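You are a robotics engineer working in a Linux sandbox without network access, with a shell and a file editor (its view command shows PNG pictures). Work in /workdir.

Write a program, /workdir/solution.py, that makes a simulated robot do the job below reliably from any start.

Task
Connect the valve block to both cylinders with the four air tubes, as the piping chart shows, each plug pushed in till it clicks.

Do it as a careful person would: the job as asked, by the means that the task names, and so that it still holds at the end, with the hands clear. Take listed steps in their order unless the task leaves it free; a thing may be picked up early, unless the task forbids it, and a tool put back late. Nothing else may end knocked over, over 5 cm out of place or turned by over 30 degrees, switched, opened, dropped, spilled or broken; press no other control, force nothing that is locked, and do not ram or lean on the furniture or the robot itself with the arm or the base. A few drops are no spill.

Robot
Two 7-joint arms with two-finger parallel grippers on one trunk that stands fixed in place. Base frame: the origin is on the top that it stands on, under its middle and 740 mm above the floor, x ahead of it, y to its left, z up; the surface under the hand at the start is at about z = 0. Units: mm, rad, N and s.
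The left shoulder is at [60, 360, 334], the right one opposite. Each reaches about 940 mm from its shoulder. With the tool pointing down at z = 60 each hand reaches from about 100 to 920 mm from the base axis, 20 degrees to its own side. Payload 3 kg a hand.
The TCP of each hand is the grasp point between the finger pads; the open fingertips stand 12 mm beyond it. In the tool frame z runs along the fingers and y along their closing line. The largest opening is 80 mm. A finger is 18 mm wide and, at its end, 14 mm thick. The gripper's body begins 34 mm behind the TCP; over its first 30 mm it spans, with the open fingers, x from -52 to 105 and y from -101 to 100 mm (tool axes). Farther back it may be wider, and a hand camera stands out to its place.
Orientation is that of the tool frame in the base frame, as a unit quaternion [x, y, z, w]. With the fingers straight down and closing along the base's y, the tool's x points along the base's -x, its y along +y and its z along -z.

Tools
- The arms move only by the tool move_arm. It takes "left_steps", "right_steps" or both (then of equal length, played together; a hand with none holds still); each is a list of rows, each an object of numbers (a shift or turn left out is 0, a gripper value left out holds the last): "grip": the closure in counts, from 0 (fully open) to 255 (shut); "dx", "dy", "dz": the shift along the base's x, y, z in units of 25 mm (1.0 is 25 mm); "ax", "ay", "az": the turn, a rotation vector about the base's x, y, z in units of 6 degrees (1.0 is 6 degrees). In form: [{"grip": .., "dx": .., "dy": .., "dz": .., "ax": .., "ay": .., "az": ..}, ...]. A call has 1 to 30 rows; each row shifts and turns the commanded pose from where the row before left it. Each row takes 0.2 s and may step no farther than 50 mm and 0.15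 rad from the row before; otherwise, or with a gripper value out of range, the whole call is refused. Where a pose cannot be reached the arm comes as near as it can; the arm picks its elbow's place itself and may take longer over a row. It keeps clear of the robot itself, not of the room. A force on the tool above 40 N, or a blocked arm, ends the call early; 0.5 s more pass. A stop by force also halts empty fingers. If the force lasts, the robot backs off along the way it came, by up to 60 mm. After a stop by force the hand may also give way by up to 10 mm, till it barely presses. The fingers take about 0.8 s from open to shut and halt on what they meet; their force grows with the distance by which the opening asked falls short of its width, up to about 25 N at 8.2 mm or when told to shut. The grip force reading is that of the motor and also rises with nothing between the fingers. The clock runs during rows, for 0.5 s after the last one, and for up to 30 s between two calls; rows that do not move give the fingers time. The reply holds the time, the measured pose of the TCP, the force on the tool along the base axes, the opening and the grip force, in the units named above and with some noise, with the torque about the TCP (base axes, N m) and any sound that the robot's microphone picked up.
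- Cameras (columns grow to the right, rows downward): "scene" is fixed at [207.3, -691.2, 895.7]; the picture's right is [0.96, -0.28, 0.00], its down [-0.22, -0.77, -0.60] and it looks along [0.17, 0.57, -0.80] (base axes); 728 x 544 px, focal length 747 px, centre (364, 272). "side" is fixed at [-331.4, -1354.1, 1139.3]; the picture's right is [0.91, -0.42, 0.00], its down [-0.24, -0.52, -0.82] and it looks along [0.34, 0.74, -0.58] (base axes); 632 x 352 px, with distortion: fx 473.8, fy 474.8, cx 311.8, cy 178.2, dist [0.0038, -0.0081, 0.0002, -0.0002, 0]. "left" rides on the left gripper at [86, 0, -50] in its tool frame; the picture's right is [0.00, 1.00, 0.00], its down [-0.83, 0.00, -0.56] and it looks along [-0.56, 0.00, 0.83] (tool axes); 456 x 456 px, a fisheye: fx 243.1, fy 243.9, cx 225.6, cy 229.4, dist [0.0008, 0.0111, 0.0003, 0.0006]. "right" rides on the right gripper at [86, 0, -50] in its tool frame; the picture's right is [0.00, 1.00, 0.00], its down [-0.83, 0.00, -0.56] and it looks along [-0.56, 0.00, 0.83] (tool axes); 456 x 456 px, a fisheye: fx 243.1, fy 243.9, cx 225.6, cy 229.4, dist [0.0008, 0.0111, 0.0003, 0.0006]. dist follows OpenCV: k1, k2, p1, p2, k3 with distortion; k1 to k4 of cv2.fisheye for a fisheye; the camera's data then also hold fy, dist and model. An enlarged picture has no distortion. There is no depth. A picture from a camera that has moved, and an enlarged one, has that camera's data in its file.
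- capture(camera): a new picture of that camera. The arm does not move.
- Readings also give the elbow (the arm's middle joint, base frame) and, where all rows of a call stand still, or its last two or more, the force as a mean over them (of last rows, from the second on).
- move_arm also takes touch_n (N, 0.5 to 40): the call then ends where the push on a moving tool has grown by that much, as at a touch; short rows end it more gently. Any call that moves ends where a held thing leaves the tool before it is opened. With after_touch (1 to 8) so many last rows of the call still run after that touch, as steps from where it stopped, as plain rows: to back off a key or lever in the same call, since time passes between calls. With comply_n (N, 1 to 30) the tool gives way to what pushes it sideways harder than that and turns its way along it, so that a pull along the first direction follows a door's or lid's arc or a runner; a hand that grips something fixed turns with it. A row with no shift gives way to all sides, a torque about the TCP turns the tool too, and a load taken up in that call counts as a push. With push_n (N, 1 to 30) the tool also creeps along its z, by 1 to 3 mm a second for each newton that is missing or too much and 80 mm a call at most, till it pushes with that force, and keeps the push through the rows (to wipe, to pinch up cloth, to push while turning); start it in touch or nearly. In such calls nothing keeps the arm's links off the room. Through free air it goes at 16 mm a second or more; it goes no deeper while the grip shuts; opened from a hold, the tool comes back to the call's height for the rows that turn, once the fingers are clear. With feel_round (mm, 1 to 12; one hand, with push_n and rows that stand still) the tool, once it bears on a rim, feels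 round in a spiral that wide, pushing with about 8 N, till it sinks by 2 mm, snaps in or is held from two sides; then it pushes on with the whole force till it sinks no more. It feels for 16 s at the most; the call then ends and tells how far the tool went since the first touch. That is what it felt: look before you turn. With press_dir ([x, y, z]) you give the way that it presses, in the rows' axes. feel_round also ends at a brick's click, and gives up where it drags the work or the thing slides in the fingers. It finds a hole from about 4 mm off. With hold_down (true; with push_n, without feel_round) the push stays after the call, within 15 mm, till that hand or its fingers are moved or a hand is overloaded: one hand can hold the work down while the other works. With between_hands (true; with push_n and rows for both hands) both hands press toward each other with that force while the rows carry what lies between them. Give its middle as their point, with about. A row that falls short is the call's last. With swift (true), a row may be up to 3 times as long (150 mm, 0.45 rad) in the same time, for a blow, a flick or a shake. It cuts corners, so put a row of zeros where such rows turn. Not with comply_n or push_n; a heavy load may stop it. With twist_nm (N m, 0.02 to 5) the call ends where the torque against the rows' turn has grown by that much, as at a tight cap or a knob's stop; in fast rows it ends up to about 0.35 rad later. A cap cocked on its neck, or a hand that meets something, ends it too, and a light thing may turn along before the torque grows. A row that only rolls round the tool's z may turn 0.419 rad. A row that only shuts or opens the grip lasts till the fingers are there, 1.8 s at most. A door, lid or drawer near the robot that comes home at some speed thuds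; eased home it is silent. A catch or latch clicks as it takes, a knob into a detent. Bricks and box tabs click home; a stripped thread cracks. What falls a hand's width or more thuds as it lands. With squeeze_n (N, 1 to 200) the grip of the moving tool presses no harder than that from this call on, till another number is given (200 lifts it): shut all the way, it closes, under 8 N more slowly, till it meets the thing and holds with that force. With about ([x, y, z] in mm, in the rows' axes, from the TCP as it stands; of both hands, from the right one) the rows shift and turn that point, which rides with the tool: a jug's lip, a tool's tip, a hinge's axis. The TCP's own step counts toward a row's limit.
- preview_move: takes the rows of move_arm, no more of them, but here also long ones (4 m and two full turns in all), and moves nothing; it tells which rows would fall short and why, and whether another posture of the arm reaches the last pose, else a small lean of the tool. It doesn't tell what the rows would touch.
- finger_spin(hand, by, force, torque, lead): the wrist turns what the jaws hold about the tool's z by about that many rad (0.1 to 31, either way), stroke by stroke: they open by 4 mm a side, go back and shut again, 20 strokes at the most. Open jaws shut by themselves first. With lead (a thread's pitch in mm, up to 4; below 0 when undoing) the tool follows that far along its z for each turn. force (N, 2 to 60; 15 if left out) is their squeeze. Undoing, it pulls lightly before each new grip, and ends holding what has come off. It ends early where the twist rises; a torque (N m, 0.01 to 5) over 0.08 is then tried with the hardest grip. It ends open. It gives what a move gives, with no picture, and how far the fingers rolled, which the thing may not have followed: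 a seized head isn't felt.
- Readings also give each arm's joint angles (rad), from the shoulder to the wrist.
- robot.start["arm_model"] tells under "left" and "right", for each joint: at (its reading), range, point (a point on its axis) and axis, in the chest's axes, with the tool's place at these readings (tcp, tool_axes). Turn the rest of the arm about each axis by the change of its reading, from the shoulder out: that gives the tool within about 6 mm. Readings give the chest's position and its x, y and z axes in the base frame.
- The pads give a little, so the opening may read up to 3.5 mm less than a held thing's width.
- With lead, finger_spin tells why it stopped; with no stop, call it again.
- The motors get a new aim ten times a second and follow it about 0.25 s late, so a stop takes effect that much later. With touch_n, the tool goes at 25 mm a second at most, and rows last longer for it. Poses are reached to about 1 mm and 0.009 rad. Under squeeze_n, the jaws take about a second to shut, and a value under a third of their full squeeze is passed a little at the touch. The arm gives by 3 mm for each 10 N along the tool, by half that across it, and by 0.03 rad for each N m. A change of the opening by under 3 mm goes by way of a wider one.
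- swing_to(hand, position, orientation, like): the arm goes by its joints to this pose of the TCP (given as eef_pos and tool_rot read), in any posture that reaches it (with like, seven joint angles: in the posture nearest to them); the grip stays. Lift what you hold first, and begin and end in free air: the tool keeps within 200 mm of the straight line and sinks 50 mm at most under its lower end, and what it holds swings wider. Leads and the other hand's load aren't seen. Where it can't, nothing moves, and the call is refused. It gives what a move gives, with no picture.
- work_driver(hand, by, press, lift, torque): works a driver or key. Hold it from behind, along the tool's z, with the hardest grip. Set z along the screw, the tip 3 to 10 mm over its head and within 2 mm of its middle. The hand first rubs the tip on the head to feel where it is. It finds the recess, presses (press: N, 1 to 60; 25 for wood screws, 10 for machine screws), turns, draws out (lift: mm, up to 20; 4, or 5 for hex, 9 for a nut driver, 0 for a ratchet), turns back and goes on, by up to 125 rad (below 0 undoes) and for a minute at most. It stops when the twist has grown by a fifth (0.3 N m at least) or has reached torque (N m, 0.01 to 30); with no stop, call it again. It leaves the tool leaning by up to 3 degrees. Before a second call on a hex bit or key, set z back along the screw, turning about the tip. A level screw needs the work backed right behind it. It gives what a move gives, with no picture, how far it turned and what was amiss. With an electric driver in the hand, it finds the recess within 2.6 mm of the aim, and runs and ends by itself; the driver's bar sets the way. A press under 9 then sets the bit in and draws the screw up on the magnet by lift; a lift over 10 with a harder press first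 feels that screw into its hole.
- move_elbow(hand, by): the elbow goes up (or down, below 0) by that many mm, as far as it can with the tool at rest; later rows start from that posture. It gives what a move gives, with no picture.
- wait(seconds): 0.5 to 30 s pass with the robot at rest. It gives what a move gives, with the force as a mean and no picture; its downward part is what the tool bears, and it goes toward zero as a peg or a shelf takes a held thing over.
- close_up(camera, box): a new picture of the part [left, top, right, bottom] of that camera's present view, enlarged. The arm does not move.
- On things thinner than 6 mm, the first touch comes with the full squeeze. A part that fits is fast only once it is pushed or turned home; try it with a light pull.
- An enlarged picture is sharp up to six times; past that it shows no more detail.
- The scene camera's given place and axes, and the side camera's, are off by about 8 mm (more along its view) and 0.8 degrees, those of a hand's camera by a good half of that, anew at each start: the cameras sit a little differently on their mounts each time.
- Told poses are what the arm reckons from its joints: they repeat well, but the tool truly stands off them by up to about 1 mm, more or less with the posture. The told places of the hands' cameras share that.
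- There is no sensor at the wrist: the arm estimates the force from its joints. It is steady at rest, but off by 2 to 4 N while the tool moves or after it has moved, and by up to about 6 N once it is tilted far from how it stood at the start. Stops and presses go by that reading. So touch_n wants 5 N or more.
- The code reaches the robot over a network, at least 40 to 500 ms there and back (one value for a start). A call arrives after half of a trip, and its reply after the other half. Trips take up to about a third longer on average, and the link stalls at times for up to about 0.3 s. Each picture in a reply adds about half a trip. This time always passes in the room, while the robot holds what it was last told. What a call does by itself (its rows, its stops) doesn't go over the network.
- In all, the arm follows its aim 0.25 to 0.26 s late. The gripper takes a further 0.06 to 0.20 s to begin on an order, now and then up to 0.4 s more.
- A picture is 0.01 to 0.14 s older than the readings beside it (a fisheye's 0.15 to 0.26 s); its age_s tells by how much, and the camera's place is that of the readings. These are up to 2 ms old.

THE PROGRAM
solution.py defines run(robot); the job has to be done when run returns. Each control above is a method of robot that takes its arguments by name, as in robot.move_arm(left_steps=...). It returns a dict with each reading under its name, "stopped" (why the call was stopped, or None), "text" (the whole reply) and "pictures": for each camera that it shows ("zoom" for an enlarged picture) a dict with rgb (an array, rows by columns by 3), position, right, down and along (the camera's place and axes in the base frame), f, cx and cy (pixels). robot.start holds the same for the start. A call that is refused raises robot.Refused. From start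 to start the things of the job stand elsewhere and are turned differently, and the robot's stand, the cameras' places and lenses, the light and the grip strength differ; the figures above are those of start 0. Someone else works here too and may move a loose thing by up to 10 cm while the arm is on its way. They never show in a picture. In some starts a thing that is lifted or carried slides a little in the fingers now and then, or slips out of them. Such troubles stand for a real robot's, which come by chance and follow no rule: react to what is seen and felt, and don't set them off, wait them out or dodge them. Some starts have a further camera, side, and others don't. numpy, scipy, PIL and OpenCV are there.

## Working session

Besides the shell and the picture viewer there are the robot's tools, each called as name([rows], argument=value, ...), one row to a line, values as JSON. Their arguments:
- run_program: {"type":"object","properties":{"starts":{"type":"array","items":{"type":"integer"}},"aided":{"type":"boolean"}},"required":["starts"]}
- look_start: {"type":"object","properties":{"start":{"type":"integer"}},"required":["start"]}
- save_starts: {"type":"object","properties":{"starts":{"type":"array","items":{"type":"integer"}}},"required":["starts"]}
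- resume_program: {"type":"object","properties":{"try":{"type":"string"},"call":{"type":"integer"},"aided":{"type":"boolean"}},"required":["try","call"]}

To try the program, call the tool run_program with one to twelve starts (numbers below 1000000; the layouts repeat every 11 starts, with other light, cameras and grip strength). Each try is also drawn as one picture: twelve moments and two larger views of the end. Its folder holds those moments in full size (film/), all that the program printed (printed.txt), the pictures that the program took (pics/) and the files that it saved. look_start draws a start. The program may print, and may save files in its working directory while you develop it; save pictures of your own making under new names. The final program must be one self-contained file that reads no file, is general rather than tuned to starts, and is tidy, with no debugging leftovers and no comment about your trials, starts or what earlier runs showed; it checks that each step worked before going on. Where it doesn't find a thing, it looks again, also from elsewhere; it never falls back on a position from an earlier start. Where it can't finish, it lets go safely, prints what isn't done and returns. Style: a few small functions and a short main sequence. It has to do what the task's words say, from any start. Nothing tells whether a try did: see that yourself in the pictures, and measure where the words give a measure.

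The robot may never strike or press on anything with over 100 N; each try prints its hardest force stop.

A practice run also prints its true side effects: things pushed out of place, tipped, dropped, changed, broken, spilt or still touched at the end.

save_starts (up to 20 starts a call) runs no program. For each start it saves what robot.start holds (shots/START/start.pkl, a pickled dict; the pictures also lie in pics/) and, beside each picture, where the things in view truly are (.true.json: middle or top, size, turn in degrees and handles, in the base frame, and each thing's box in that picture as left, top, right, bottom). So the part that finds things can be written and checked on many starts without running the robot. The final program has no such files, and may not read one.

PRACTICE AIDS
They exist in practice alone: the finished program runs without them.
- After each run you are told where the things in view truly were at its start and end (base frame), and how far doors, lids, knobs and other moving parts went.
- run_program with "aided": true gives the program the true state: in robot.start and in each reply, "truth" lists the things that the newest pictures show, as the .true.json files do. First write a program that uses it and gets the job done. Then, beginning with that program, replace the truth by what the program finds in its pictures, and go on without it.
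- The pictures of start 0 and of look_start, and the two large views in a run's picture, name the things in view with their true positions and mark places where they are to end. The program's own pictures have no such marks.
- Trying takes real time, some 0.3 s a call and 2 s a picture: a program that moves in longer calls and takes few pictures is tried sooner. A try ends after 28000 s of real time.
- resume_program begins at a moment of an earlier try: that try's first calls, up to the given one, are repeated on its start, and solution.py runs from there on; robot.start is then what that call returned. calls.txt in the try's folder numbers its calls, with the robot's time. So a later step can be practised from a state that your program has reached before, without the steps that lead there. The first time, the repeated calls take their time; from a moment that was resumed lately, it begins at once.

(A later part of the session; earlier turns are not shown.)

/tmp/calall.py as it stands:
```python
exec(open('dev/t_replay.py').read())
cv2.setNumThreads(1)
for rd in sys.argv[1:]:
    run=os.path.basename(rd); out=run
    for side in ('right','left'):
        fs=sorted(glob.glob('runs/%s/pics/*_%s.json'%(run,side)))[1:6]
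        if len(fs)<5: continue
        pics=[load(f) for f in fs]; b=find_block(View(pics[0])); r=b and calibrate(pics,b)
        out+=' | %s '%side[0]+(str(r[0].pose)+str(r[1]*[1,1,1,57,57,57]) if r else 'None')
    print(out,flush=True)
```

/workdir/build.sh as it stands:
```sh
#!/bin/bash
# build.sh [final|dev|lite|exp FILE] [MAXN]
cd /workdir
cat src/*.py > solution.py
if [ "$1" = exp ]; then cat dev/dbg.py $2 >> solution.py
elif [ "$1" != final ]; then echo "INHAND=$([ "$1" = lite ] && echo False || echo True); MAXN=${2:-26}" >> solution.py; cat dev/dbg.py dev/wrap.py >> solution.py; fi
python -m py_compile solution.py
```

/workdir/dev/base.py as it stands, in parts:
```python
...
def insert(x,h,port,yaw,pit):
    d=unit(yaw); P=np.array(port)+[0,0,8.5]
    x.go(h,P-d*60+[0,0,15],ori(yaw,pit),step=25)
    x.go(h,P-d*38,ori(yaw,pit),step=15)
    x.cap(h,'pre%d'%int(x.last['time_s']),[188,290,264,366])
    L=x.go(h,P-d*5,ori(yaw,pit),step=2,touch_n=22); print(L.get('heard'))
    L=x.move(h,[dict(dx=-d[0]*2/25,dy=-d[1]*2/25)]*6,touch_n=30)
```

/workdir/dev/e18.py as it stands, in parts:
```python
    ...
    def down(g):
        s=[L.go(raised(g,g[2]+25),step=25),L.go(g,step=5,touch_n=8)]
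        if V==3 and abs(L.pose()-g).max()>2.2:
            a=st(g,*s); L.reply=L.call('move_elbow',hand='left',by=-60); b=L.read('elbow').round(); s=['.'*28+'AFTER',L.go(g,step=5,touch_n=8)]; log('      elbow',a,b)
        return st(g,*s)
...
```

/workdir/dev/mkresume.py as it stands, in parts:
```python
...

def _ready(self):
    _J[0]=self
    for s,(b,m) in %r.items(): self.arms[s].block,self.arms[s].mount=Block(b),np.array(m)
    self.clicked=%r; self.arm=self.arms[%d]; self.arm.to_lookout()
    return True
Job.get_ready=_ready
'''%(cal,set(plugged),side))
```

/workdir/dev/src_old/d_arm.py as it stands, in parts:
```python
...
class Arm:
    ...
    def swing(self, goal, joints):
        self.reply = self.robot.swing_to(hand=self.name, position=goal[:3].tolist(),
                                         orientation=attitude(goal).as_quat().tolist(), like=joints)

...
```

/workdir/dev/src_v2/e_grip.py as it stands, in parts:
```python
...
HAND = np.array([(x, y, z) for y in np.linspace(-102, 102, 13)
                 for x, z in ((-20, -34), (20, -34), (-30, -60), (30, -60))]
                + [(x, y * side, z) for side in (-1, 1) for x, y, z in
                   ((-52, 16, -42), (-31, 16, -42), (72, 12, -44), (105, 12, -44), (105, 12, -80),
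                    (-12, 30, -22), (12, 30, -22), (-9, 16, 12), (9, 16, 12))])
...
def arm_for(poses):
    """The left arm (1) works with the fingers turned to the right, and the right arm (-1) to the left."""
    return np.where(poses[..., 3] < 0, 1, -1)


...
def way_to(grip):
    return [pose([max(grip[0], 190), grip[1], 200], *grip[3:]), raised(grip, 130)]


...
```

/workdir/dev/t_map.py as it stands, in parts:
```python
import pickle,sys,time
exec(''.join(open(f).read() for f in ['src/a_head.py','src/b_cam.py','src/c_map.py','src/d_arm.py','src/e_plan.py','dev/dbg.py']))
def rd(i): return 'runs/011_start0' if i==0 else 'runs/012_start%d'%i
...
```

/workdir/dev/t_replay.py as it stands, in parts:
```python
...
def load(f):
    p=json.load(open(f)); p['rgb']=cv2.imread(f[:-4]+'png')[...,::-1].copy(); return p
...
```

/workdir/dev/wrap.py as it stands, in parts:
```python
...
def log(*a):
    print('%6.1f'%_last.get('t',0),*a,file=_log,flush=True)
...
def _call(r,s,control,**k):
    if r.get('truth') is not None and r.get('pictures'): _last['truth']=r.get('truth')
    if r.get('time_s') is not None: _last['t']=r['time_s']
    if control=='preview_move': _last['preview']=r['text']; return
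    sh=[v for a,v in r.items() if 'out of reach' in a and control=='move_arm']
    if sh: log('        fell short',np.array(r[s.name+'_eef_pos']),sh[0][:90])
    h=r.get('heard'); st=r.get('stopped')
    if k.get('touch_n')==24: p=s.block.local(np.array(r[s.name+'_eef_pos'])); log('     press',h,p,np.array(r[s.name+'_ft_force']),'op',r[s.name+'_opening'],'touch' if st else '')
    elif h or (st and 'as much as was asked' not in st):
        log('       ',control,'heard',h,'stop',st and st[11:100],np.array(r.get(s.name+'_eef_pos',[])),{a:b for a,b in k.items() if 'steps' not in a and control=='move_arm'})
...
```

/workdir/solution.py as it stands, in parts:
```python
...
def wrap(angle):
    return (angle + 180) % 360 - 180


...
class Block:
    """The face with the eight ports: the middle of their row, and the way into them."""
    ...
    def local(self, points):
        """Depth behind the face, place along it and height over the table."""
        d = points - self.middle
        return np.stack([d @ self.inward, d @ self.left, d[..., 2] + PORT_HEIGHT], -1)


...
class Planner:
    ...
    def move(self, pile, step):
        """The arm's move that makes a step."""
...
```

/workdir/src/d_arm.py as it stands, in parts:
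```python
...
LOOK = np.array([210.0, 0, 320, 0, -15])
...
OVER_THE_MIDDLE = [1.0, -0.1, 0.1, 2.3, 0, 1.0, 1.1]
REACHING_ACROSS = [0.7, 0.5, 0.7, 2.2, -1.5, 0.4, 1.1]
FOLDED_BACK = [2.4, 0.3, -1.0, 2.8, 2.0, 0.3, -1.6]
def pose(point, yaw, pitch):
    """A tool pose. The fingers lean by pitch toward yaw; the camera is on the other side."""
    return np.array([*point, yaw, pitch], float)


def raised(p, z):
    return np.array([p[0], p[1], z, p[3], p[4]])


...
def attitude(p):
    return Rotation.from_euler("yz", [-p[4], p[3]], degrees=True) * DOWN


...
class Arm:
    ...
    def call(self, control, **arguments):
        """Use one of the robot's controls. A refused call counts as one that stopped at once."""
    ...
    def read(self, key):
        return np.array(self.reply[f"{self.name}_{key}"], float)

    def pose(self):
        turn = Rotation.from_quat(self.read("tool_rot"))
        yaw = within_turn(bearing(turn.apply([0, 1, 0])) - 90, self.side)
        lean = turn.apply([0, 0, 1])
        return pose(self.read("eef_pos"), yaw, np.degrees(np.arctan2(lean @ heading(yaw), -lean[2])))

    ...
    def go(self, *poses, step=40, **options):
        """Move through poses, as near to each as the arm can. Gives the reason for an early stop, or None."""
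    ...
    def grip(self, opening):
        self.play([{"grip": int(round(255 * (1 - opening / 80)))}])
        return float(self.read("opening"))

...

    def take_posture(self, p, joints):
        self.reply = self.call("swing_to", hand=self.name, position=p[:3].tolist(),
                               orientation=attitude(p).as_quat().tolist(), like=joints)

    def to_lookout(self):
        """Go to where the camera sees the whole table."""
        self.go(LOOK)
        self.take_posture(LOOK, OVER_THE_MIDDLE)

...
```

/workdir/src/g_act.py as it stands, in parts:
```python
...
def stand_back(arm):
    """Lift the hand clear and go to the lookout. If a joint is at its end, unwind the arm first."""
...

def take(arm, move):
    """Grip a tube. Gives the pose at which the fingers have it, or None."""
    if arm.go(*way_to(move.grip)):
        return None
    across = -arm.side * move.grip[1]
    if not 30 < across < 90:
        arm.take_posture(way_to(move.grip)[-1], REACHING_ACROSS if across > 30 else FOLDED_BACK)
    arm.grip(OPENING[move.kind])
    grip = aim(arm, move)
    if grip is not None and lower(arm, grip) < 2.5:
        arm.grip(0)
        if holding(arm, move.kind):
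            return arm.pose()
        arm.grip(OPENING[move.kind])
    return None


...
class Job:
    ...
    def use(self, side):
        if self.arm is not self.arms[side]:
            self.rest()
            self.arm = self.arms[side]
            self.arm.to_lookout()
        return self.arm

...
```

```bash
cd /workdir && python - <<'EOF'
import numpy as np
G=np.array([eval(l) for l in open('/tmp/grips.txt')]); side=np.where(G[:,3]<0,1,-1); ac=-side*G[:,1]
out=[[190,92,16,108,20]]
def spread(g,k):
    S=[g[np.argmax(g[:,0])]]
    for _ in range(k-1): S.append(g[np.argmax(np.min([np.linalg.norm((g-s)*[1,1,0,2,2],axis=1) for s in S],0))])
    return [s.tolist() for s in S]
out+=spread(G[(side==-1)&(ac>=90)],7)+spread(G[(side==-1)&(ac<=30)],5)+spread(G[(side==1)&(ac>=90)],7)+spread(G[(side==1)&(ac<=30)],2)
open('dev/x_swing.py','w').write('''
import pickle
def run(robot):
    job=Job(robot); R=[]
    for g in %r:
        g=np.array(g,float); arm=job.use(arm_for(g).item()); q=lambda:(arm.read('joint angles'),arm.reply['stopped'],arm.pose())
        like=REACHING_ACROSS if -arm.side*g[1]>30 else FOLDED_BACK; high,over=way_to(g); rec=[]
        for p in (raised(high,250),over):
            arm.go(p); rec.append(q()); arm.take_posture(p,like); rec.append(q())
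        stand_back(arm)
        arm.go(high,over); rec.append(q()); arm.take_posture(over,like); rec.append(q())
        here=arm.pose(); arm.go(*[raised(p, max(p[2], here[2])) for p in way_to(here)[::-1]]); arm.go(LOOK); rec.append(q()); arm.take_posture(LOOK,OVER_THE_MIDDLE); rec.append(q())
        R.append((g,arm.side,rec)); pickle.dump(R,open('swing.pkl','wb'))
'''%out); print(out)
EOF
./build.sh exp dev/x_swing.py
```

```text
[[190, 92, 16, 108, 20], [235, 253, 13, 95, 0], [54, 123, 13, 104, 0], [223, 113, 16, 52, 20], [124, 205, 16, 77, 20], [187, 92, 16, 106, 20], [212, 191, 16, 74, 20], [114, 177, 16, 115, 20], [219, 11, 16, 58, 20], [210, -97, 13, 124, 0], [200, 15, 16, 115, 20], [162, -48, 16, 83, 20], [207, -64, 16, 62, 20], [220, -207, 13, -92, 0], [54, -120, 13, -105, 0], [182, -108, 16, -116, 20], [114, -210, 16, -104, 20], [133, -137, 16, -73, 20], [211, -284, 16, -105, 20], [217, -101, 13, -87, 0], [171, -16, 13, -100, 0], [164, -19, 16, -90, 20]]
```

resume_program(try="038_start40001", call=2)

```text
start 40001: the program ran to its end; ended at 780 s after 271 calls; force stops 0; side effects: none; picture: runs/041_start40001/film.png
truly, at the start (base frame, mm): blue air tube middle [41.0, -34.0, 4.0]; blue tube plug middle [69.0, 171.0, 7.0], turned -95.0 degrees; blue tube plug middle [4.0, -238.0, 7.0], turned -78.0 degrees; black air tube middle [140.0, -64.0, 4.0]; black tube plug middle [131.0, 143.0, 7.0], turned -85.0 degrees; black tube plug middle [141.0, -271.0, 7.0], turned -68.0 degrees; blue air tube middle [278.0, -137.0, 6.0]; blue tube plug middle [283.0, 70.0, 7.0], turned 174.0 degrees; blue tube plug middle [273.0, -344.0, 7.0], turned -1.0 degrees; black air tube middle [238.0, -71.0, 4.0]; black tube plug middle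 [245.0, 136.0, 7.0], turned -89.0 degrees; black tube plug middle [223.0, -277.0, 7.0], turned -72.0 degrees; leaflet middle [529.0, -445.0, 133.0], turned -90.0 degrees; piping chart middle [522.0, 6.0, 133.0], turned -92.0 degrees; filter bowl middle [200.0, -450.0, 111.0], turned -90.0 degrees; baffle nut middle [200.0, -450.0, 106.0], turned -90.0 degrees
truly, at the end (base frame, mm): blue air tube middle [41.0, -34.0, 4.0]; blue tube plug middle [69.0, 171.0, 7.0], turned -95.0 degrees; blue tube plug middle [4.0, -238.0, 7.0], turned -78.0 degrees; black air tube middle [140.0, -64.0, 4.0]; black tube plug middle [131.0, 143.0, 7.0], turned -85.0 degrees; black tube plug middle [141.0, -271.0, 7.0], turned -68.0 degrees; blue air tube middle [278.0, -137.0, 6.0]; blue tube plug middle [283.0, 70.0, 7.0], turned 174.0 degrees; blue tube plug middle [273.0, -344.0, 7.0], turned -1.0 degrees; black air tube middle [238.0, -71.0, 4.0]; black tube plug middle [245.0, 136.0, 7.0], turned -89.0 degrees; black tube plug middle [223.0, -277.0, 7.0], turned -72.0 degrees; piping chart middle [522.0, 6.0, 133.0], turned -92.0 degrees
```

```bash
cd /workdir && cat > /tmp/sw.py <<'EOF'
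import glob,pickle,sys
exec(''.join(open(f).read() for f in sorted(glob.glob('src/[a-e]*.py'))))
sys.path.insert(0,'dev'); from fk import fk
np.set_printoptions(precision=1,suppress=True,linewidth=220)
M=pickle.load(open('shots/0/start.pkl','rb'))['arm_model']
def clear(side,a,b):
    m=M['left' if side>0 else 'right']; best=1e9; xm=0
    for s in np.linspace(0,1,40):
        p,R=fk(m,a+s*(b-a)); P=p+R.apply(HAND); xm=max(xm,P[:,0].max())
        # block: x>325, top 132 (valves) anywhere along y (worst case); table: top 20
        d=np.minimum(np.maximum(325-P[:,0],P[:,2]-132),P[:,2]-20); best=min(best,d.min())
    return best,xm
for g,side,r in pickle.load(open(sys.argv[1],'rb')):
    q=[x[0] for x in r]; st=''.join('.' if not x[1] else x[1][0] for x in r)
    f=lambda i:'%.1f rad clr %4.0f xmax %3.0f'%(abs(q[i]-q[i+1]).max(),*clear(side,q[i],q[i+1]))
    print(side,g.astype(int),st,'| high',f(0),'| low',f(2),'| old',f(4),'| back',f(6),'| same %.2f'%abs(q[3]-q[5]).max())
EOF
python /tmp/sw.py runs/041_start40001/swing.pkl
```

```text
-1 [190  92  16 108  20] ........ | high 2.0 rad clr  -44 xmax 303 | low 0.1 rad clr   28 xmax 302 | old 2.7 rad clr -107 xmax 303 | back 2.0 rad clr   49 xmax 274 | same 0.15
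-1 [235 253  13  95   0] ........ | high 1.1 rad clr   81 xmax 340 | low 0.2 rad clr   30 xmax 339 | old 1.1 rad clr   -1 xmax 341 | back 2.1 rad clr   58 xmax 278 | same 0.01
-1 [ 54 123  13 104   0] ........ | high 1.7 rad clr   24 xmax 297 | low 0.9 rad clr   80 xmax 161 | old 0.3 rad clr   94 xmax 161 | back 2.2 rad clr   56 xmax 281 | same 0.01
-1 [223 113  16  52  20] ........ | high 0.4 rad clr  104 xmax 308 | low 1.0 rad clr   22 xmax 309 | old 0.7 rad clr   29 xmax 309 | back 0.7 rad clr  173 xmax 272 | same 0.01
-1 [124 205  16  77  20] ........ | high 1.4 rad clr   61 xmax 291 | low 0.6 rad clr   57 xmax 225 | old 0.8 rad clr   75 xmax 225 | back 2.2 rad clr   56 xmax 281 | same 0.01
-1 [187  92  16 106  20] ........ | high 1.9 rad clr  -45 xmax 302 | low 0.1 rad clr   32 xmax 298 | old 2.7 rad clr  -90 xmax 299 | back 2.0 rad clr   47 xmax 274 | same 0.05
-1 [212 191  16  74  20] ........ | high 1.5 rad clr   48 xmax 313 | low 0.6 rad clr   21 xmax 312 | old 0.9 rad clr   21 xmax 312 | back 2.2 rad clr   56 xmax 280 | same 0.01
-1 [114 177  16 115  20] ........ | high 1.9 rad clr  -16 xmax 304 | low 0.1 rad clr   95 xmax 227 | old 1.5 rad clr   64 xmax 228 | back 2.2 rad clr   56 xmax 281 | same 0.82
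-1 [219  11  16  58  20] ........ | high 0.5 rad clr  104 xmax 310 | low 3.2 rad clr   12 xmax 314 | old 2.8 rad clr   -4 xmax 331 | back 1.8 rad clr   29 xmax 309 | same 0.02
-1 [210 -97  13 124   0] ........ | high 0.7 rad clr  106 xmax 311 | low 0.1 rad clr   33 xmax 312 | old 0.8 rad clr   32 xmax 313 | back 0.8 rad clr  174 xmax 271 | same 0.02
-1 [200  15  16 115  20] ........ | high 0.6 rad clr  107 xmax 315 | low 0.0 rad clr   23 xmax 313 | old 0.4 rad clr   23 xmax 314 | back 0.2 rad clr  173 xmax 271 | same 0.52
-1 [162 -48  16  83  20] ........ | high 1.3 rad clr  115 xmax 296 | low 1.7 rad clr   60 xmax 265 | old 2.1 rad clr   61 xmax 265 | back 3.8 rad clr   84 xmax 385 | same 0.03
-1 [207 -64  16  62  20] ........ | high 3.5 rad clr  106 xmax 399 | low 0.0 rad clr   37 xmax 301 | old 1.8 rad clr   36 xmax 301 | back 3.5 rad clr   81 xmax 383 | same 0.09
1 [ 220 -207   13  -92    0] ........ | high 1.2 rad clr   62 xmax 323 | low 0.0 rad clr   32 xmax 323 | old 0.8 rad clr    9 xmax 324 | back 1.0 rad clr  174 xmax 272 | same 0.23
1 [  54 -120   13 -105    0] ........ | high 1.6 rad clr   42 xmax 296 | low 0.7 rad clr   84 xmax 161 | old 0.2 rad clr   95 xmax 160 | back 2.2 rad clr   57 xmax 281 | same 0.01
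1 [ 182 -108   16 -116   20] ........ | high 1.9 rad clr  -48 xmax 304 | low 0.1 rad clr   39 xmax 294 | old 2.5 rad clr  -89 xmax 296 | back 2.0 rad clr   47 xmax 273 | same 0.09
1 [ 114 -210   16 -104   20] ........ | high 1.2 rad clr   90 xmax 301 | low 0.4 rad clr   88 xmax 225 | old 1.5 rad clr   52 xmax 225 | back 2.2 rad clr   57 xmax 280 | same 0.02
1 [ 133 -137   16  -73   20] ........ | high 1.6 rad clr   24 xmax 291 | low 0.8 rad clr   40 xmax 233 | old 0.9 rad clr   80 xmax 233 | back 2.2 rad clr   57 xmax 281 | same 0.01
1 [ 211 -284   16 -105   20] ........ | high 0.8 rad clr   92 xmax 322 | low 0.1 rad clr   23 xmax 323 | old 1.0 rad clr   12 xmax 322 | back 0.9 rad clr  174 xmax 272 | same 0.01
1 [ 217 -101   13  -87    0] ........ | high 1.7 rad clr   34 xmax 320 | low 0.8 rad clr   19 xmax 320 | old 1.1 rad clr    9 xmax 321 | back 2.3 rad clr   57 xmax 281 | same 0.01
1 [ 171  -16   13 -100    0] ........ | high 0.6 rad clr  118 xmax 295 | low 0.0 rad clr   49 xmax 277 | old 0.7 rad clr   49 xmax 277 | back 0.8 rad clr  173 xmax 273 | same 0.10
1 [164 -19  16 -90  20] ........ | high 0.5 rad clr  117 xmax 293 | low 0.0 rad clr   57 xmax 268 | old 0.0 rad clr   59 xmax 266 | back 0.1 rad clr  173 xmax 271 | same 1.34
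```

```bash
cd /workdir && python - <<'EOF'
import pickle,numpy as np
np.set_printoptions(precision=1,suppress=True,linewidth=220,sign=' ')
print('like across [0.7, 0.5, 0.7, 2.2, -1.5, 0.4, 1.1]  folded [2.4, 0.3, -1.0, 2.8, 2.0, 0.3, -1.6]')
for g,side,r in pickle.load(open('runs/041_start40001/swing.pkl','rb')):
    print('%2d %-26s'%(side,g.astype(int)),'hi',r[1][0],'desc',r[2][0],'low',r[3][0],'old0',r[4][0])
EOF
```

```text
like across [0.7, 0.5, 0.7, 2.2, -1.5, 0.4, 1.1]  folded [2.4, 0.3, -1.0, 2.8, 2.0, 0.3, -1.6]
-1 [ 190   92   16  108   20] hi [-0.4  1.5  1.8  2.5 -1.4  1.3  0.2] desc [-0.4  1.4  1.4  2.5 -1.7  1.1  0.3] low [-0.4  1.4  1.4  2.5 -1.7  1.   0.3] old0 [ 1.4  0.1 -0.1  2.6  1.   0.2 -1.5]
-1 [ 235  253   13   95    0] hi [ 0.3  0.8  1.3  1.8 -0.8  1.2  0.1] desc [ 0.4  0.9  1.1  1.8 -1.   1.   0.2] low [ 0.3  1.1  1.2  1.8 -1.1  1.1  0.2] old0 [ 1.2  0.5  0.1  1.9 -0.1  0.7 -0.3]
-1 [  54  123   13  104    0] hi [-0.1  1.4  1.8  2.2 -1.3  1.6  0.3] desc [ 0.1  1.4  1.5  2.3 -1.5  1.4  0.6] low [ 0.3  0.6  1.2  2.4 -0.8  0.7  0.4] old0 [ 0.5  0.4  1.1  2.4 -0.6  0.6  0.2]
-1 [ 223  113   16   52   20] hi [ 1.5 -0.1 -0.3  2.6 -0.4  0.4  0.6] desc [ 1.5  0.2 -0.3  2.6 -0.6  0.1  0.8] low [ 0.4  0.3  0.7  2.5 -1.2  0.2  1.3] old0 [ 1.1  0.2  0.1  2.5 -0.8  0.1  1. ]
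-1 [ 124  205   16   77   20] hi [-0.1  1.   1.6  2.2 -1.4  1.   0.8] desc [ 0.1  1.1  1.3  2.2 -1.6  0.9  1.1] low [ 0.6  0.5  0.8  2.3 -1.1  0.3  1. ] old0 [ 1.4  0.3  0.1  2.4 -0.3  0.1  0.4]
-1 [ 187   92   16  106   20] hi [-0.4  1.5  1.8  2.5 -1.5  1.3  0.3] desc [-0.4  1.4  1.4  2.5 -1.7  1.   0.3] low [-0.4  1.3  1.4  2.5 -1.7  1.   0.3] old0 [ 1.5  0.1 -0.1  2.6  1.   0.2 -1.4]
-1 [ 212  191   16   74   20] hi [-0.2  1.   1.6  2.2 -1.4  1.   0.8] desc [-0.   1.1  1.3  2.2 -1.6  0.9  1. ] low [ 0.4  0.5  0.8  2.3 -1.1  0.3  0.8] old0 [ 1.2  0.3  0.1  2.4 -0.2  0.1  0.2]
-1 [ 114  177   16  115   20] hi [-0.2  1.5  1.7  2.2 -1.5  1.3  0.1] desc [-0.   1.4  1.4  2.3 -1.7  1.1  0.3] low [-0.   1.4  1.4  2.3 -1.6  1.   0.3] old0 [ 1.3  0.3  0.2  2.4  0.6  0.2 -1.1]
-1 [ 219   11   16   58   20] hi [ 0.7 -0.5  0.5  2.9  0.4  0.4 -0.1] desc [-0.4 -0.1  1.6  2.9  0.  -0.1  0.2] low [ 2.9  0.4 -1.4  2.7  1.5  0.2 -0.9] old0 [ 0.5  0.   0.5  2.8 -1.2 -0.   1.2]
-1 [210 -97  13 124   0]      hi [ 0.7 -0.7  0.4  2.9  0.3  0.9 -1.4] desc [ 0.7 -0.3  0.5  3.   0.3  0.4 -1.3] low [ 0.7 -0.3  0.4  3.   0.3  0.4 -1.3] old0 [ 1.3 -0.3 -0.3  3.  -0.3  0.4 -0.9]
-1 [ 200   15   16  115   20] hi [ 1.  -0.4  0.2  2.8  0.6  0.6 -1.3] desc [ 1.2 -0.   0.1  2.8  1.   0.3 -1.7] low [ 1.2 -0.   0.1  2.8  1.1  0.3 -1.7] old0 [ 2.1 -0.  -0.8  2.8  1.   0.2 -1.7]
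-1 [162 -48  16  83  20]      hi [ 0.9 -0.7  0.3  3.   0.6  0.5 -0.7] desc [ 0.8 -0.2  0.8  2.9  1.7  0.1 -1.6] low [ 2.4 -0.1 -0.9  2.8  2.  -0.1 -2. ] old0 [ 0.4 -0.3  1.1  2.9  1.7  0.2 -1.5]
-1 [207 -64  16  62  20]      hi [ 1.9 -0.4 -0.6  2.6  2.6 -0.6 -2.5] desc [ 1.9 -0.  -0.6  2.7  2.6 -0.2 -2.4] low [ 1.9 -0.  -0.6  2.7  2.6 -0.2 -2.4] old0 [ 0.2 -0.3  1.3  2.9  1.7  0.1 -1.2]
 1 [ 220 -207   13  -92    0] hi [ 0.1  0.8  1.4  2.  -0.8  1.2  0.2] desc [ 0.2  0.9  1.2  2.  -1.   1.   0.3] low [ 0.3  0.8  1.1  2.  -1.   1.   0.3] old0 [ 1.2  0.4  0.1  2.1 -0.1  0.7 -0.3]
 1 [  54 -120   13 -105    0] hi [-0.2  1.2  1.7  2.2 -1.1  1.4  0.2] desc [ 0.1  1.2  1.5  2.4 -1.3  1.2  0.6] low [ 0.3  0.5  1.2  2.4 -0.8  0.7  0.3] old0 [ 0.5  0.4  1.1  2.4 -0.6  0.6  0.2]
 1 [ 182 -108   16 -116   20] hi [-0.4  1.5  1.8  2.4 -1.4  1.3  0.1] desc [-0.3  1.4  1.4  2.5 -1.6  1.   0.1] low [-0.3  1.4  1.4  2.5 -1.6  1.   0.1] old0 [ 1.4  0.2 -0.   2.5  0.9  0.3 -1.5]
 1 [ 114 -210   16 -104   20] hi [-0.   0.4  1.3  2.3 -0.5  0.5 -0.2] desc [ 0.6  0.5  0.8  2.3 -0.8  0.2  0.2] low [ 0.3  0.7  1.   2.2 -1.2  0.4  0.4] old0 [ 1.3  0.3  0.2  2.3  0.3  0.1 -0.6]
 1 [ 133 -137   16  -73   20] hi [-0.3  1.1  1.7  2.4 -1.4  1.1  0.9] desc [-0.1  1.1  1.4  2.5 -1.7  1.   1.2] low [ 0.5  0.3  0.8  2.5 -1.2  0.2  1.1] old0 [ 1.4  0.2 -0.1  2.6 -0.5  0.   0.6]
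 1 [ 211 -284   16 -105   20] hi [ 0.3  0.6  1.1  2.  -0.6  0.6 -0.2] desc [ 0.5  0.8  0.8  2.  -0.8  0.4 -0.1] low [ 0.4  0.8  0.9  2.  -0.9  0.5 -0. ] old0 [ 1.   0.5  0.3  2.   0.1  0.3 -0.7]
 1 [ 217 -101   13  -87    0] hi [-0.3  1.2  1.8  2.3 -1.2  1.5  0.5] desc [-0.2  1.2  1.5  2.3 -1.4  1.3  0.6] low [ 0.1  0.4  1.1  2.4 -0.7  0.6  0.2] old0 [ 1.1  0.2  0.1  2.4 -0.   0.5 -0.3]
 1 [ 171  -16   13 -100    0] hi [ 0.7 -0.4  0.5  2.7  0.3  0.8 -0.7] desc [ 0.7 -0.   0.6  2.8  0.1  0.4 -0.5] low [ 0.7 -0.   0.6  2.8  0.1  0.4 -0.5] old0 [ 1.3 -0.   0.   2.8  0.   0.4 -0.5]
 1 [164 -19  16 -90  20]      hi [ 1.  -0.5  0.3  2.9  0.6  0.4 -0.8] desc [ 1.3 -0.   0.2  2.8  1.3  0.  -1.4] low [ 1.3 -0.   0.2  2.8  1.3  0.  -1.4] old0 [ 2.7 -0.  -1.1  2.8  1.3  0.  -1.4]
```

```bash
cd /workdir && python - <<'EOF'
def sub(f,a,b):
    s=open(f).read(); assert s.count(a)==1,(f,a,s.count(a)); open(f,'w').write(s.replace(a,b))
sub('src/d_arm.py','''    def take_posture(self, p, joints):
        self.reply = self.call("swing_to", hand=self.name, position=p[:3].tolist(),
                               orientation=attitude(p).as_quat().tolist(), like=joints)
''','''    def take_posture(self, p, joints):
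        """Swing to a pose, in a posture like these joint angles. Gives whether the arm met something."""
        self.reply = self.call("swing_to", hand=self.name, position=p[:3].tolist(),
                               orientation=attitude(p).as_quat().tolist(), like=joints)
        return self.reply["stopped"] not in (None, "refused")
''')
sub('src/g_act.py','''def take(arm, move):
    """Grip a tube. Gives the pose at which the fingers have it, or None."""
    if arm.go(*way_to(move.grip)):
        return None
    across = -arm.side * move.grip[1]
    if not 30 < across < 90:
        arm.take_posture(way_to(move.grip)[-1], REACHING_ACROSS if across > 30 else FOLDED_BACK)
''','''def approach(arm, grip):
    """Go over a grip, in a posture that suits it. Gives whether nothing was in the way.

    The swing into the posture can be wide, so it is made high over the block and only trimmed lower down.
    """
    across, way = -arm.side * grip[1], way_to(grip)
    if 30 < across < 90:
        return not arm.go(*way)
    posture = REACHING_ACROSS if across > 30 else FOLDED_BACK
    return not any(arm.go(*poses) or arm.take_posture(poses[-1], posture)
                   for poses in ([raised(way[0], 250)], way))


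def take(arm, move):
    """Grip a tube. Gives the pose at which the fingers have it, or None."""
    if not approach(arm, move.grip):
        return None
''')
s=open('dev/wrap.py').read().replace("if k.get('touch_n')==24:","if k.get('touch_n')==24 or 'feel_round' in k or (k.get('touch_n')==8 and 50<r[s.name+'_eef_pos'][2]<60 and s.block.local(np.array(r[s.name+'_eef_pos']))[0]>-42):").replace("log('     press',","log('     press',k.get('touch_n','feel'),")
open('dev/wrap.py','w').write(s)
import pickle
cal={s:pickle.load(open('v/sv/038_start40010/m%02d.pkl'%n,'rb')) for s,n in ((1,12),(-1,13))}
open('/tmp/preset.py','w').write('''

def _ready(self):
    _J[0]=self
    for s,(b,m) in %r.items():
        self.arms[s].block,self.arms[s].mount=Block([b[0],b[1],b[3]]),np.array(m); self.arms[s].block.middle[2]=b[2]
    self.clicked={"STOPPER IN"}; self.arm=self.arms[1]; self.arm.to_lookout()
    return True
Job.get_ready=_ready
'''%{s:(d['block'].tolist(),d['mount'].tolist()) for s,d in cal.items()})
EOF
awk 'length>110' src/*.py; ./build.sh lite 9 && cat /tmp/preset.py >> solution.py && tail -9 solution.py && python /tmp/calall.py runs/038_start40010 runs/033_start20000
```

```text
def _ready(self):
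    _J[0]=self
    for s,(b,m) in {1: ([323.95713784226155, -140.34174995336048, 45.035622800330245, -0.2495205232573002], [-1.7522218186777574, -0.7412617736662097, 10.812553702049449, 0.001557075724389121, 0.009190590542875797, -0.003148709928856233]), -1: ([324.9626020831384, -140.9294270359089, 48.689040262907724, 0.2741898673125435], [1.0100035662822744, 2.8668283466223574, -4.909719054974744, 0.004387424964642208, -0.008619881258643483, 0.006406751176454011])}.items():
        self.arms[s].block,self.arms[s].mount=Block([b[0],b[1],b[3]]),np.array(m); self.arms[s].block.middle[2]=b[2]
    self.clicked={"STOPPER IN"}; self.arm=self.arms[1]; self.arm.to_lookout()
    return True
Job.get_ready=_ready
038_start40010 | r [ 325.1 -141.5    0.4][-0.  -0.7 -2.1  0.5 -0.6  0.5] | l [ 324.  -140.3   -0.2][-1.8 -0.8 10.8  0.1  0.5 -0.2]
033_start20000 | r [324.9 -40.3   0.1][-6.  -4.5  8.6  0.6  0.1 -0.3] | l [324.4 -40.9   0. ][ 3.8  0.8  4.7  0.2 -0.1 -0. ]
```

resume_program(try="038_start40010", call=260)

```text
start 40010: the program ran to its end; ended at 1134 s after 239 calls; force stops 0; side effects: none; picture: runs/042_start40010/film.png
truly, at the start (base frame, mm): blue air tube middle [64.0, -32.0, 4.0]; blue tube plug middle [86.0, 174.0, 7.0], turned -94.0 degrees; blue tube plug middle [34.0, -237.0, 7.0], turned -76.0 degrees; black air tube middle [215.0, -41.0, 4.0]; black tube plug middle [207.0, 166.0, 7.0], turned -67.0 degrees; black tube plug middle [214.0, -248.0, 7.0], turned -79.0 degrees; blue air tube middle [214.0, -251.0, 8.0]; blue tube plug middle [98.0, -84.0, 7.0], turned 134.0 degrees; blue tube plug middle [282.0, -444.0, 7.0], turned 28.0 degrees; black air tube middle [288.0, -102.0, 6.0]; black tube plug middle [260.0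, 104.0, 7.0], turned -174.0 degrees; black tube plug middle [304.0, -308.0, 7.0], turned 3.0 degrees; piping chart middle [545.0, -95.0, 133.0], turned -88.0 degrees; filter bowl middle [200.0, -550.0, 111.0], turned -90.0 degrees; baffle nut middle [200.0, -550.0, 106.0], turned -90.0 degrees; bowl guard middle [200.0, -550.0, 97.0], turned -90.0 degrees
truly, at the end (base frame, mm): blue air tube middle [63.0, -32.0, 4.0]; blue tube plug middle [86.0, 174.0, 7.0], turned -86.0 degrees; blue tube plug middle [33.0, -236.0, 7.0], turned -81.0 degrees; black air tube middle [225.0, -72.0, 46.0]; black tube plug middle [317.0, 56.0, 45.0], turned 90.0 degrees; black tube plug middle [317.0, -200.0, 45.0], turned 90.0 degrees; blue air tube middle [213.0, -173.0, 42.0]; blue tube plug middle [317.0, -80.0, 45.0], turned -89.0 degrees; blue tube plug middle [317.0, -264.0, 45.0], turned -90.0 degrees; black air tube middle [217.0, -229.0, 39.0]; black tube plug middle [317.0, -120.0, 45.0], turned 90.0 degrees; black tube plug middle [317.0, -336.0, 45.0], turned 90.0 degrees; piping chart middle [545.0, -95.0, 133.0], turned -88.0 degrees
```

```bash
cd /workdir; cut -c1-230 runs/042_start40010/log.txt; ./build.sh final; cp solution.py dev/final_v3.py; rm -rf dev/src_v3; cp -r src dev/src_v3; md5sum solution.py
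```

```text
 603.3 #1 l  blu (34,-211,-97) (83,153,81) | bla (204,-60,66) SI | bla (106,193,86) (51,-173,-103) | blu (62,174,95) (80,-195,-93)
 619.0    FINISH 1 c0.1 plug 0 [209, -50, 16, 67, 20] 1B ->
 632.1      aim [0.9 8.2 0.  0.1 0. ]
 651.8      press 24 None [-16.8  20.9  57.7] [-14.5  -0.3  -3.5] op 13.3 
 657.3      nothing to regrip 1B 55
 661.1      nothing to regrip 1B 27
 662.9      FAILED [ 276.  -119.7   53.9   -0.1   19.5] 0.0
 666.4         fell short [ 275.5 -118.6  200.6] row 1 (row 1: joint 6 at its end (1 is at the shoulder); short by 35.0 mm and 0.122 rad)
 670.4 #2 r  blu (35,-218,-95) (82,152,82) | bla (104,192,86) (52,-177,-100) | blu (60,172,96) (82,-200,-92) | bla (270,-66,50) SI
 684.6    SLIDE 3 c1.3 rake 1 [289, -75, 16, -180, -38]  -> (172,-68,64)
 708.8 #3 l  blu (34,-211,-98) (83,152,81) | bla (50,-172,-103) (106,193,86) | blu (62,173,95) (80,-195,-93) | bla (182,-58,73) SI
 724.6    FINISH 3 c0.3 plug 0 [186, -47, 16, 74, 20] 1B ->
 737.8      aim [-0.1  8.5  0.  -0.4  0. ]
 756.2      press 8 None [-29.8  19.3  57.7] [ 0.2  0.3 -0.7] op 13.3 touch
 768.4      press feel snap [-11.6  23.4  52.7] [ 0.3 -0.5 -1.4] op 13.3 touch
 775.5      press 24 None [-50.8  20.3  58.5] [-11.7   0.5   0.1] op 5.3 touch
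 783.2         fell short [ 262.1 -118.9  202.3] row 1 (row 1: joint 6 at its end (1 is at the shoulder); short by 33.0 mm and 0.105 rad)
 787.5 #4 r  blu (35,-217,-95) (82,153,82) | bla (52,-175,-99) (104,193,86) | blu (82,-198,-91) (60,173,95) | bla SI 1B
 802.8    SLIDE 2 c2.7 shove 11 [69, -110, 16, -2, -38]  -> (116,-200,-86) (59,174,97)
 811.7      lower short 2.6 [  69.4 -110.1   16.3   -1.7  -38. ]
 820.1 #5 l  blu (33,-213,-97) (82,153,84) | bla (117,191,86) (50,-172,-103) | blu (107,-198,-89) (65,168,100) | bla 1B SI
 820.1    START 2 c0.1 plug 0 [107, -210, 16, -90, 20] SO -> (195,23,66)
 871.3      press 24 None [ -22.6 -124.5   54. ] [-19.    6.9   3. ] op 12.9 
 878.0      press 24 None [ -41.  -123.5   55. ] [-1.6  0.9  3.2] op 0.0 touch
 883.4      press 24 snap [ -19.4 -124.2   54.3] [-12.7   4.    1.7] op 12.9 
 890.5      press 24 None [ -43.  -125.    53.5] [-19.1   3.8   0.8] op 5.3 
 900.2 #6 l  blu (34,-212,-99) (83,152,84) | bla (50,-173,-104) (117,190,86) | bla 1B SI | blu (178,6,72) SO
 916.2    FINISH 3 c0.0 plug 0 [182, 17, 16, 73, 20] 1A ->
 927.1      aim [-1.   4.6  0.   1.8  0. ]
 944.8      press 8 None [-35.5  60.1  58. ] [ 0.5 -0.1 -0.8] op 14.7 touch
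 953.4      press feel snap [-14.7  62.8  54.2] [ 7.1 -0.2 -1.4] op 14.8 touch
 961.0      press 24 None [-52.2  61.7  56.8] [-10.7   1.    1.2] op 5.2 touch
 966.3         fell short [262.9 -81.2 183.7] row 4 (row 4: joint 6 at its end (1 is at the shoulder); short by 16.0 mm and 0.0 rad)
 967.2         fell short [262.4 -79.2 185.9] row 1 (row 1: joint 6 at its end (1 is at the shoulder); short by 31.0 mm and 0.105 rad)
 971.1 #7 r  blu (82,152,84) (35,-219,-95) | bla (116,192,85) (51,-176,-102) | bla SI 1B | blu 1A SO
 971.1    SLIDE 1 c1.6 shove 8 [102, 128, 16, 2, -38]  -> (206,197,72) (51,-178,-117)
 996.7 #8 r  blu (35,-218,-95) (82,151,85) | bla (68,-147,-123) (209,197,78) | bla SI 1B | blu SO 1A
 996.7    START 1 c1.0 plug 0 [212, 208, 16, 78, 20] CI -> (87,-213,-98)
1046.5      press 8 None [-18.7 197.3  58.3] [ 4.4  0.2 -2.5] op 14.6 touch
1054.0      press 24 snap [-46.7 197.7  57.8] [-8.2  0.1 -0.3] op 5.2 touch
1065.9 #9 r  blu (35,-218,-95) (81,151,84) | bla SI 1B | blu SO 1A | bla (93,-208,-99) CI
1082.2    FINISH 3 c0.1 plug 0 [92, -220, 16, -100, 20] 2B ->
1095.5      aim [-1.3  4.8  0.  -1.1  0. ]
1117.0      press 24 snap [-17.9 -59.8  53.4] [-13.8   5.8   0.8] op 14.7 
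1124.3      press 24 None [-43.6 -61.6  54.5] [-22.7   3.2   0.8] op 5.2 
1133.3 #10 l  blu (83,152,84) (34,-213,-97) | bla SI 1B | blu 1A SO | bla 2B CI
1133.3 CAP
1133.3 END plugged 5 real 1468 cpu 77
bc23feaa1e888a99ca78e194c12252de  solution.py
```

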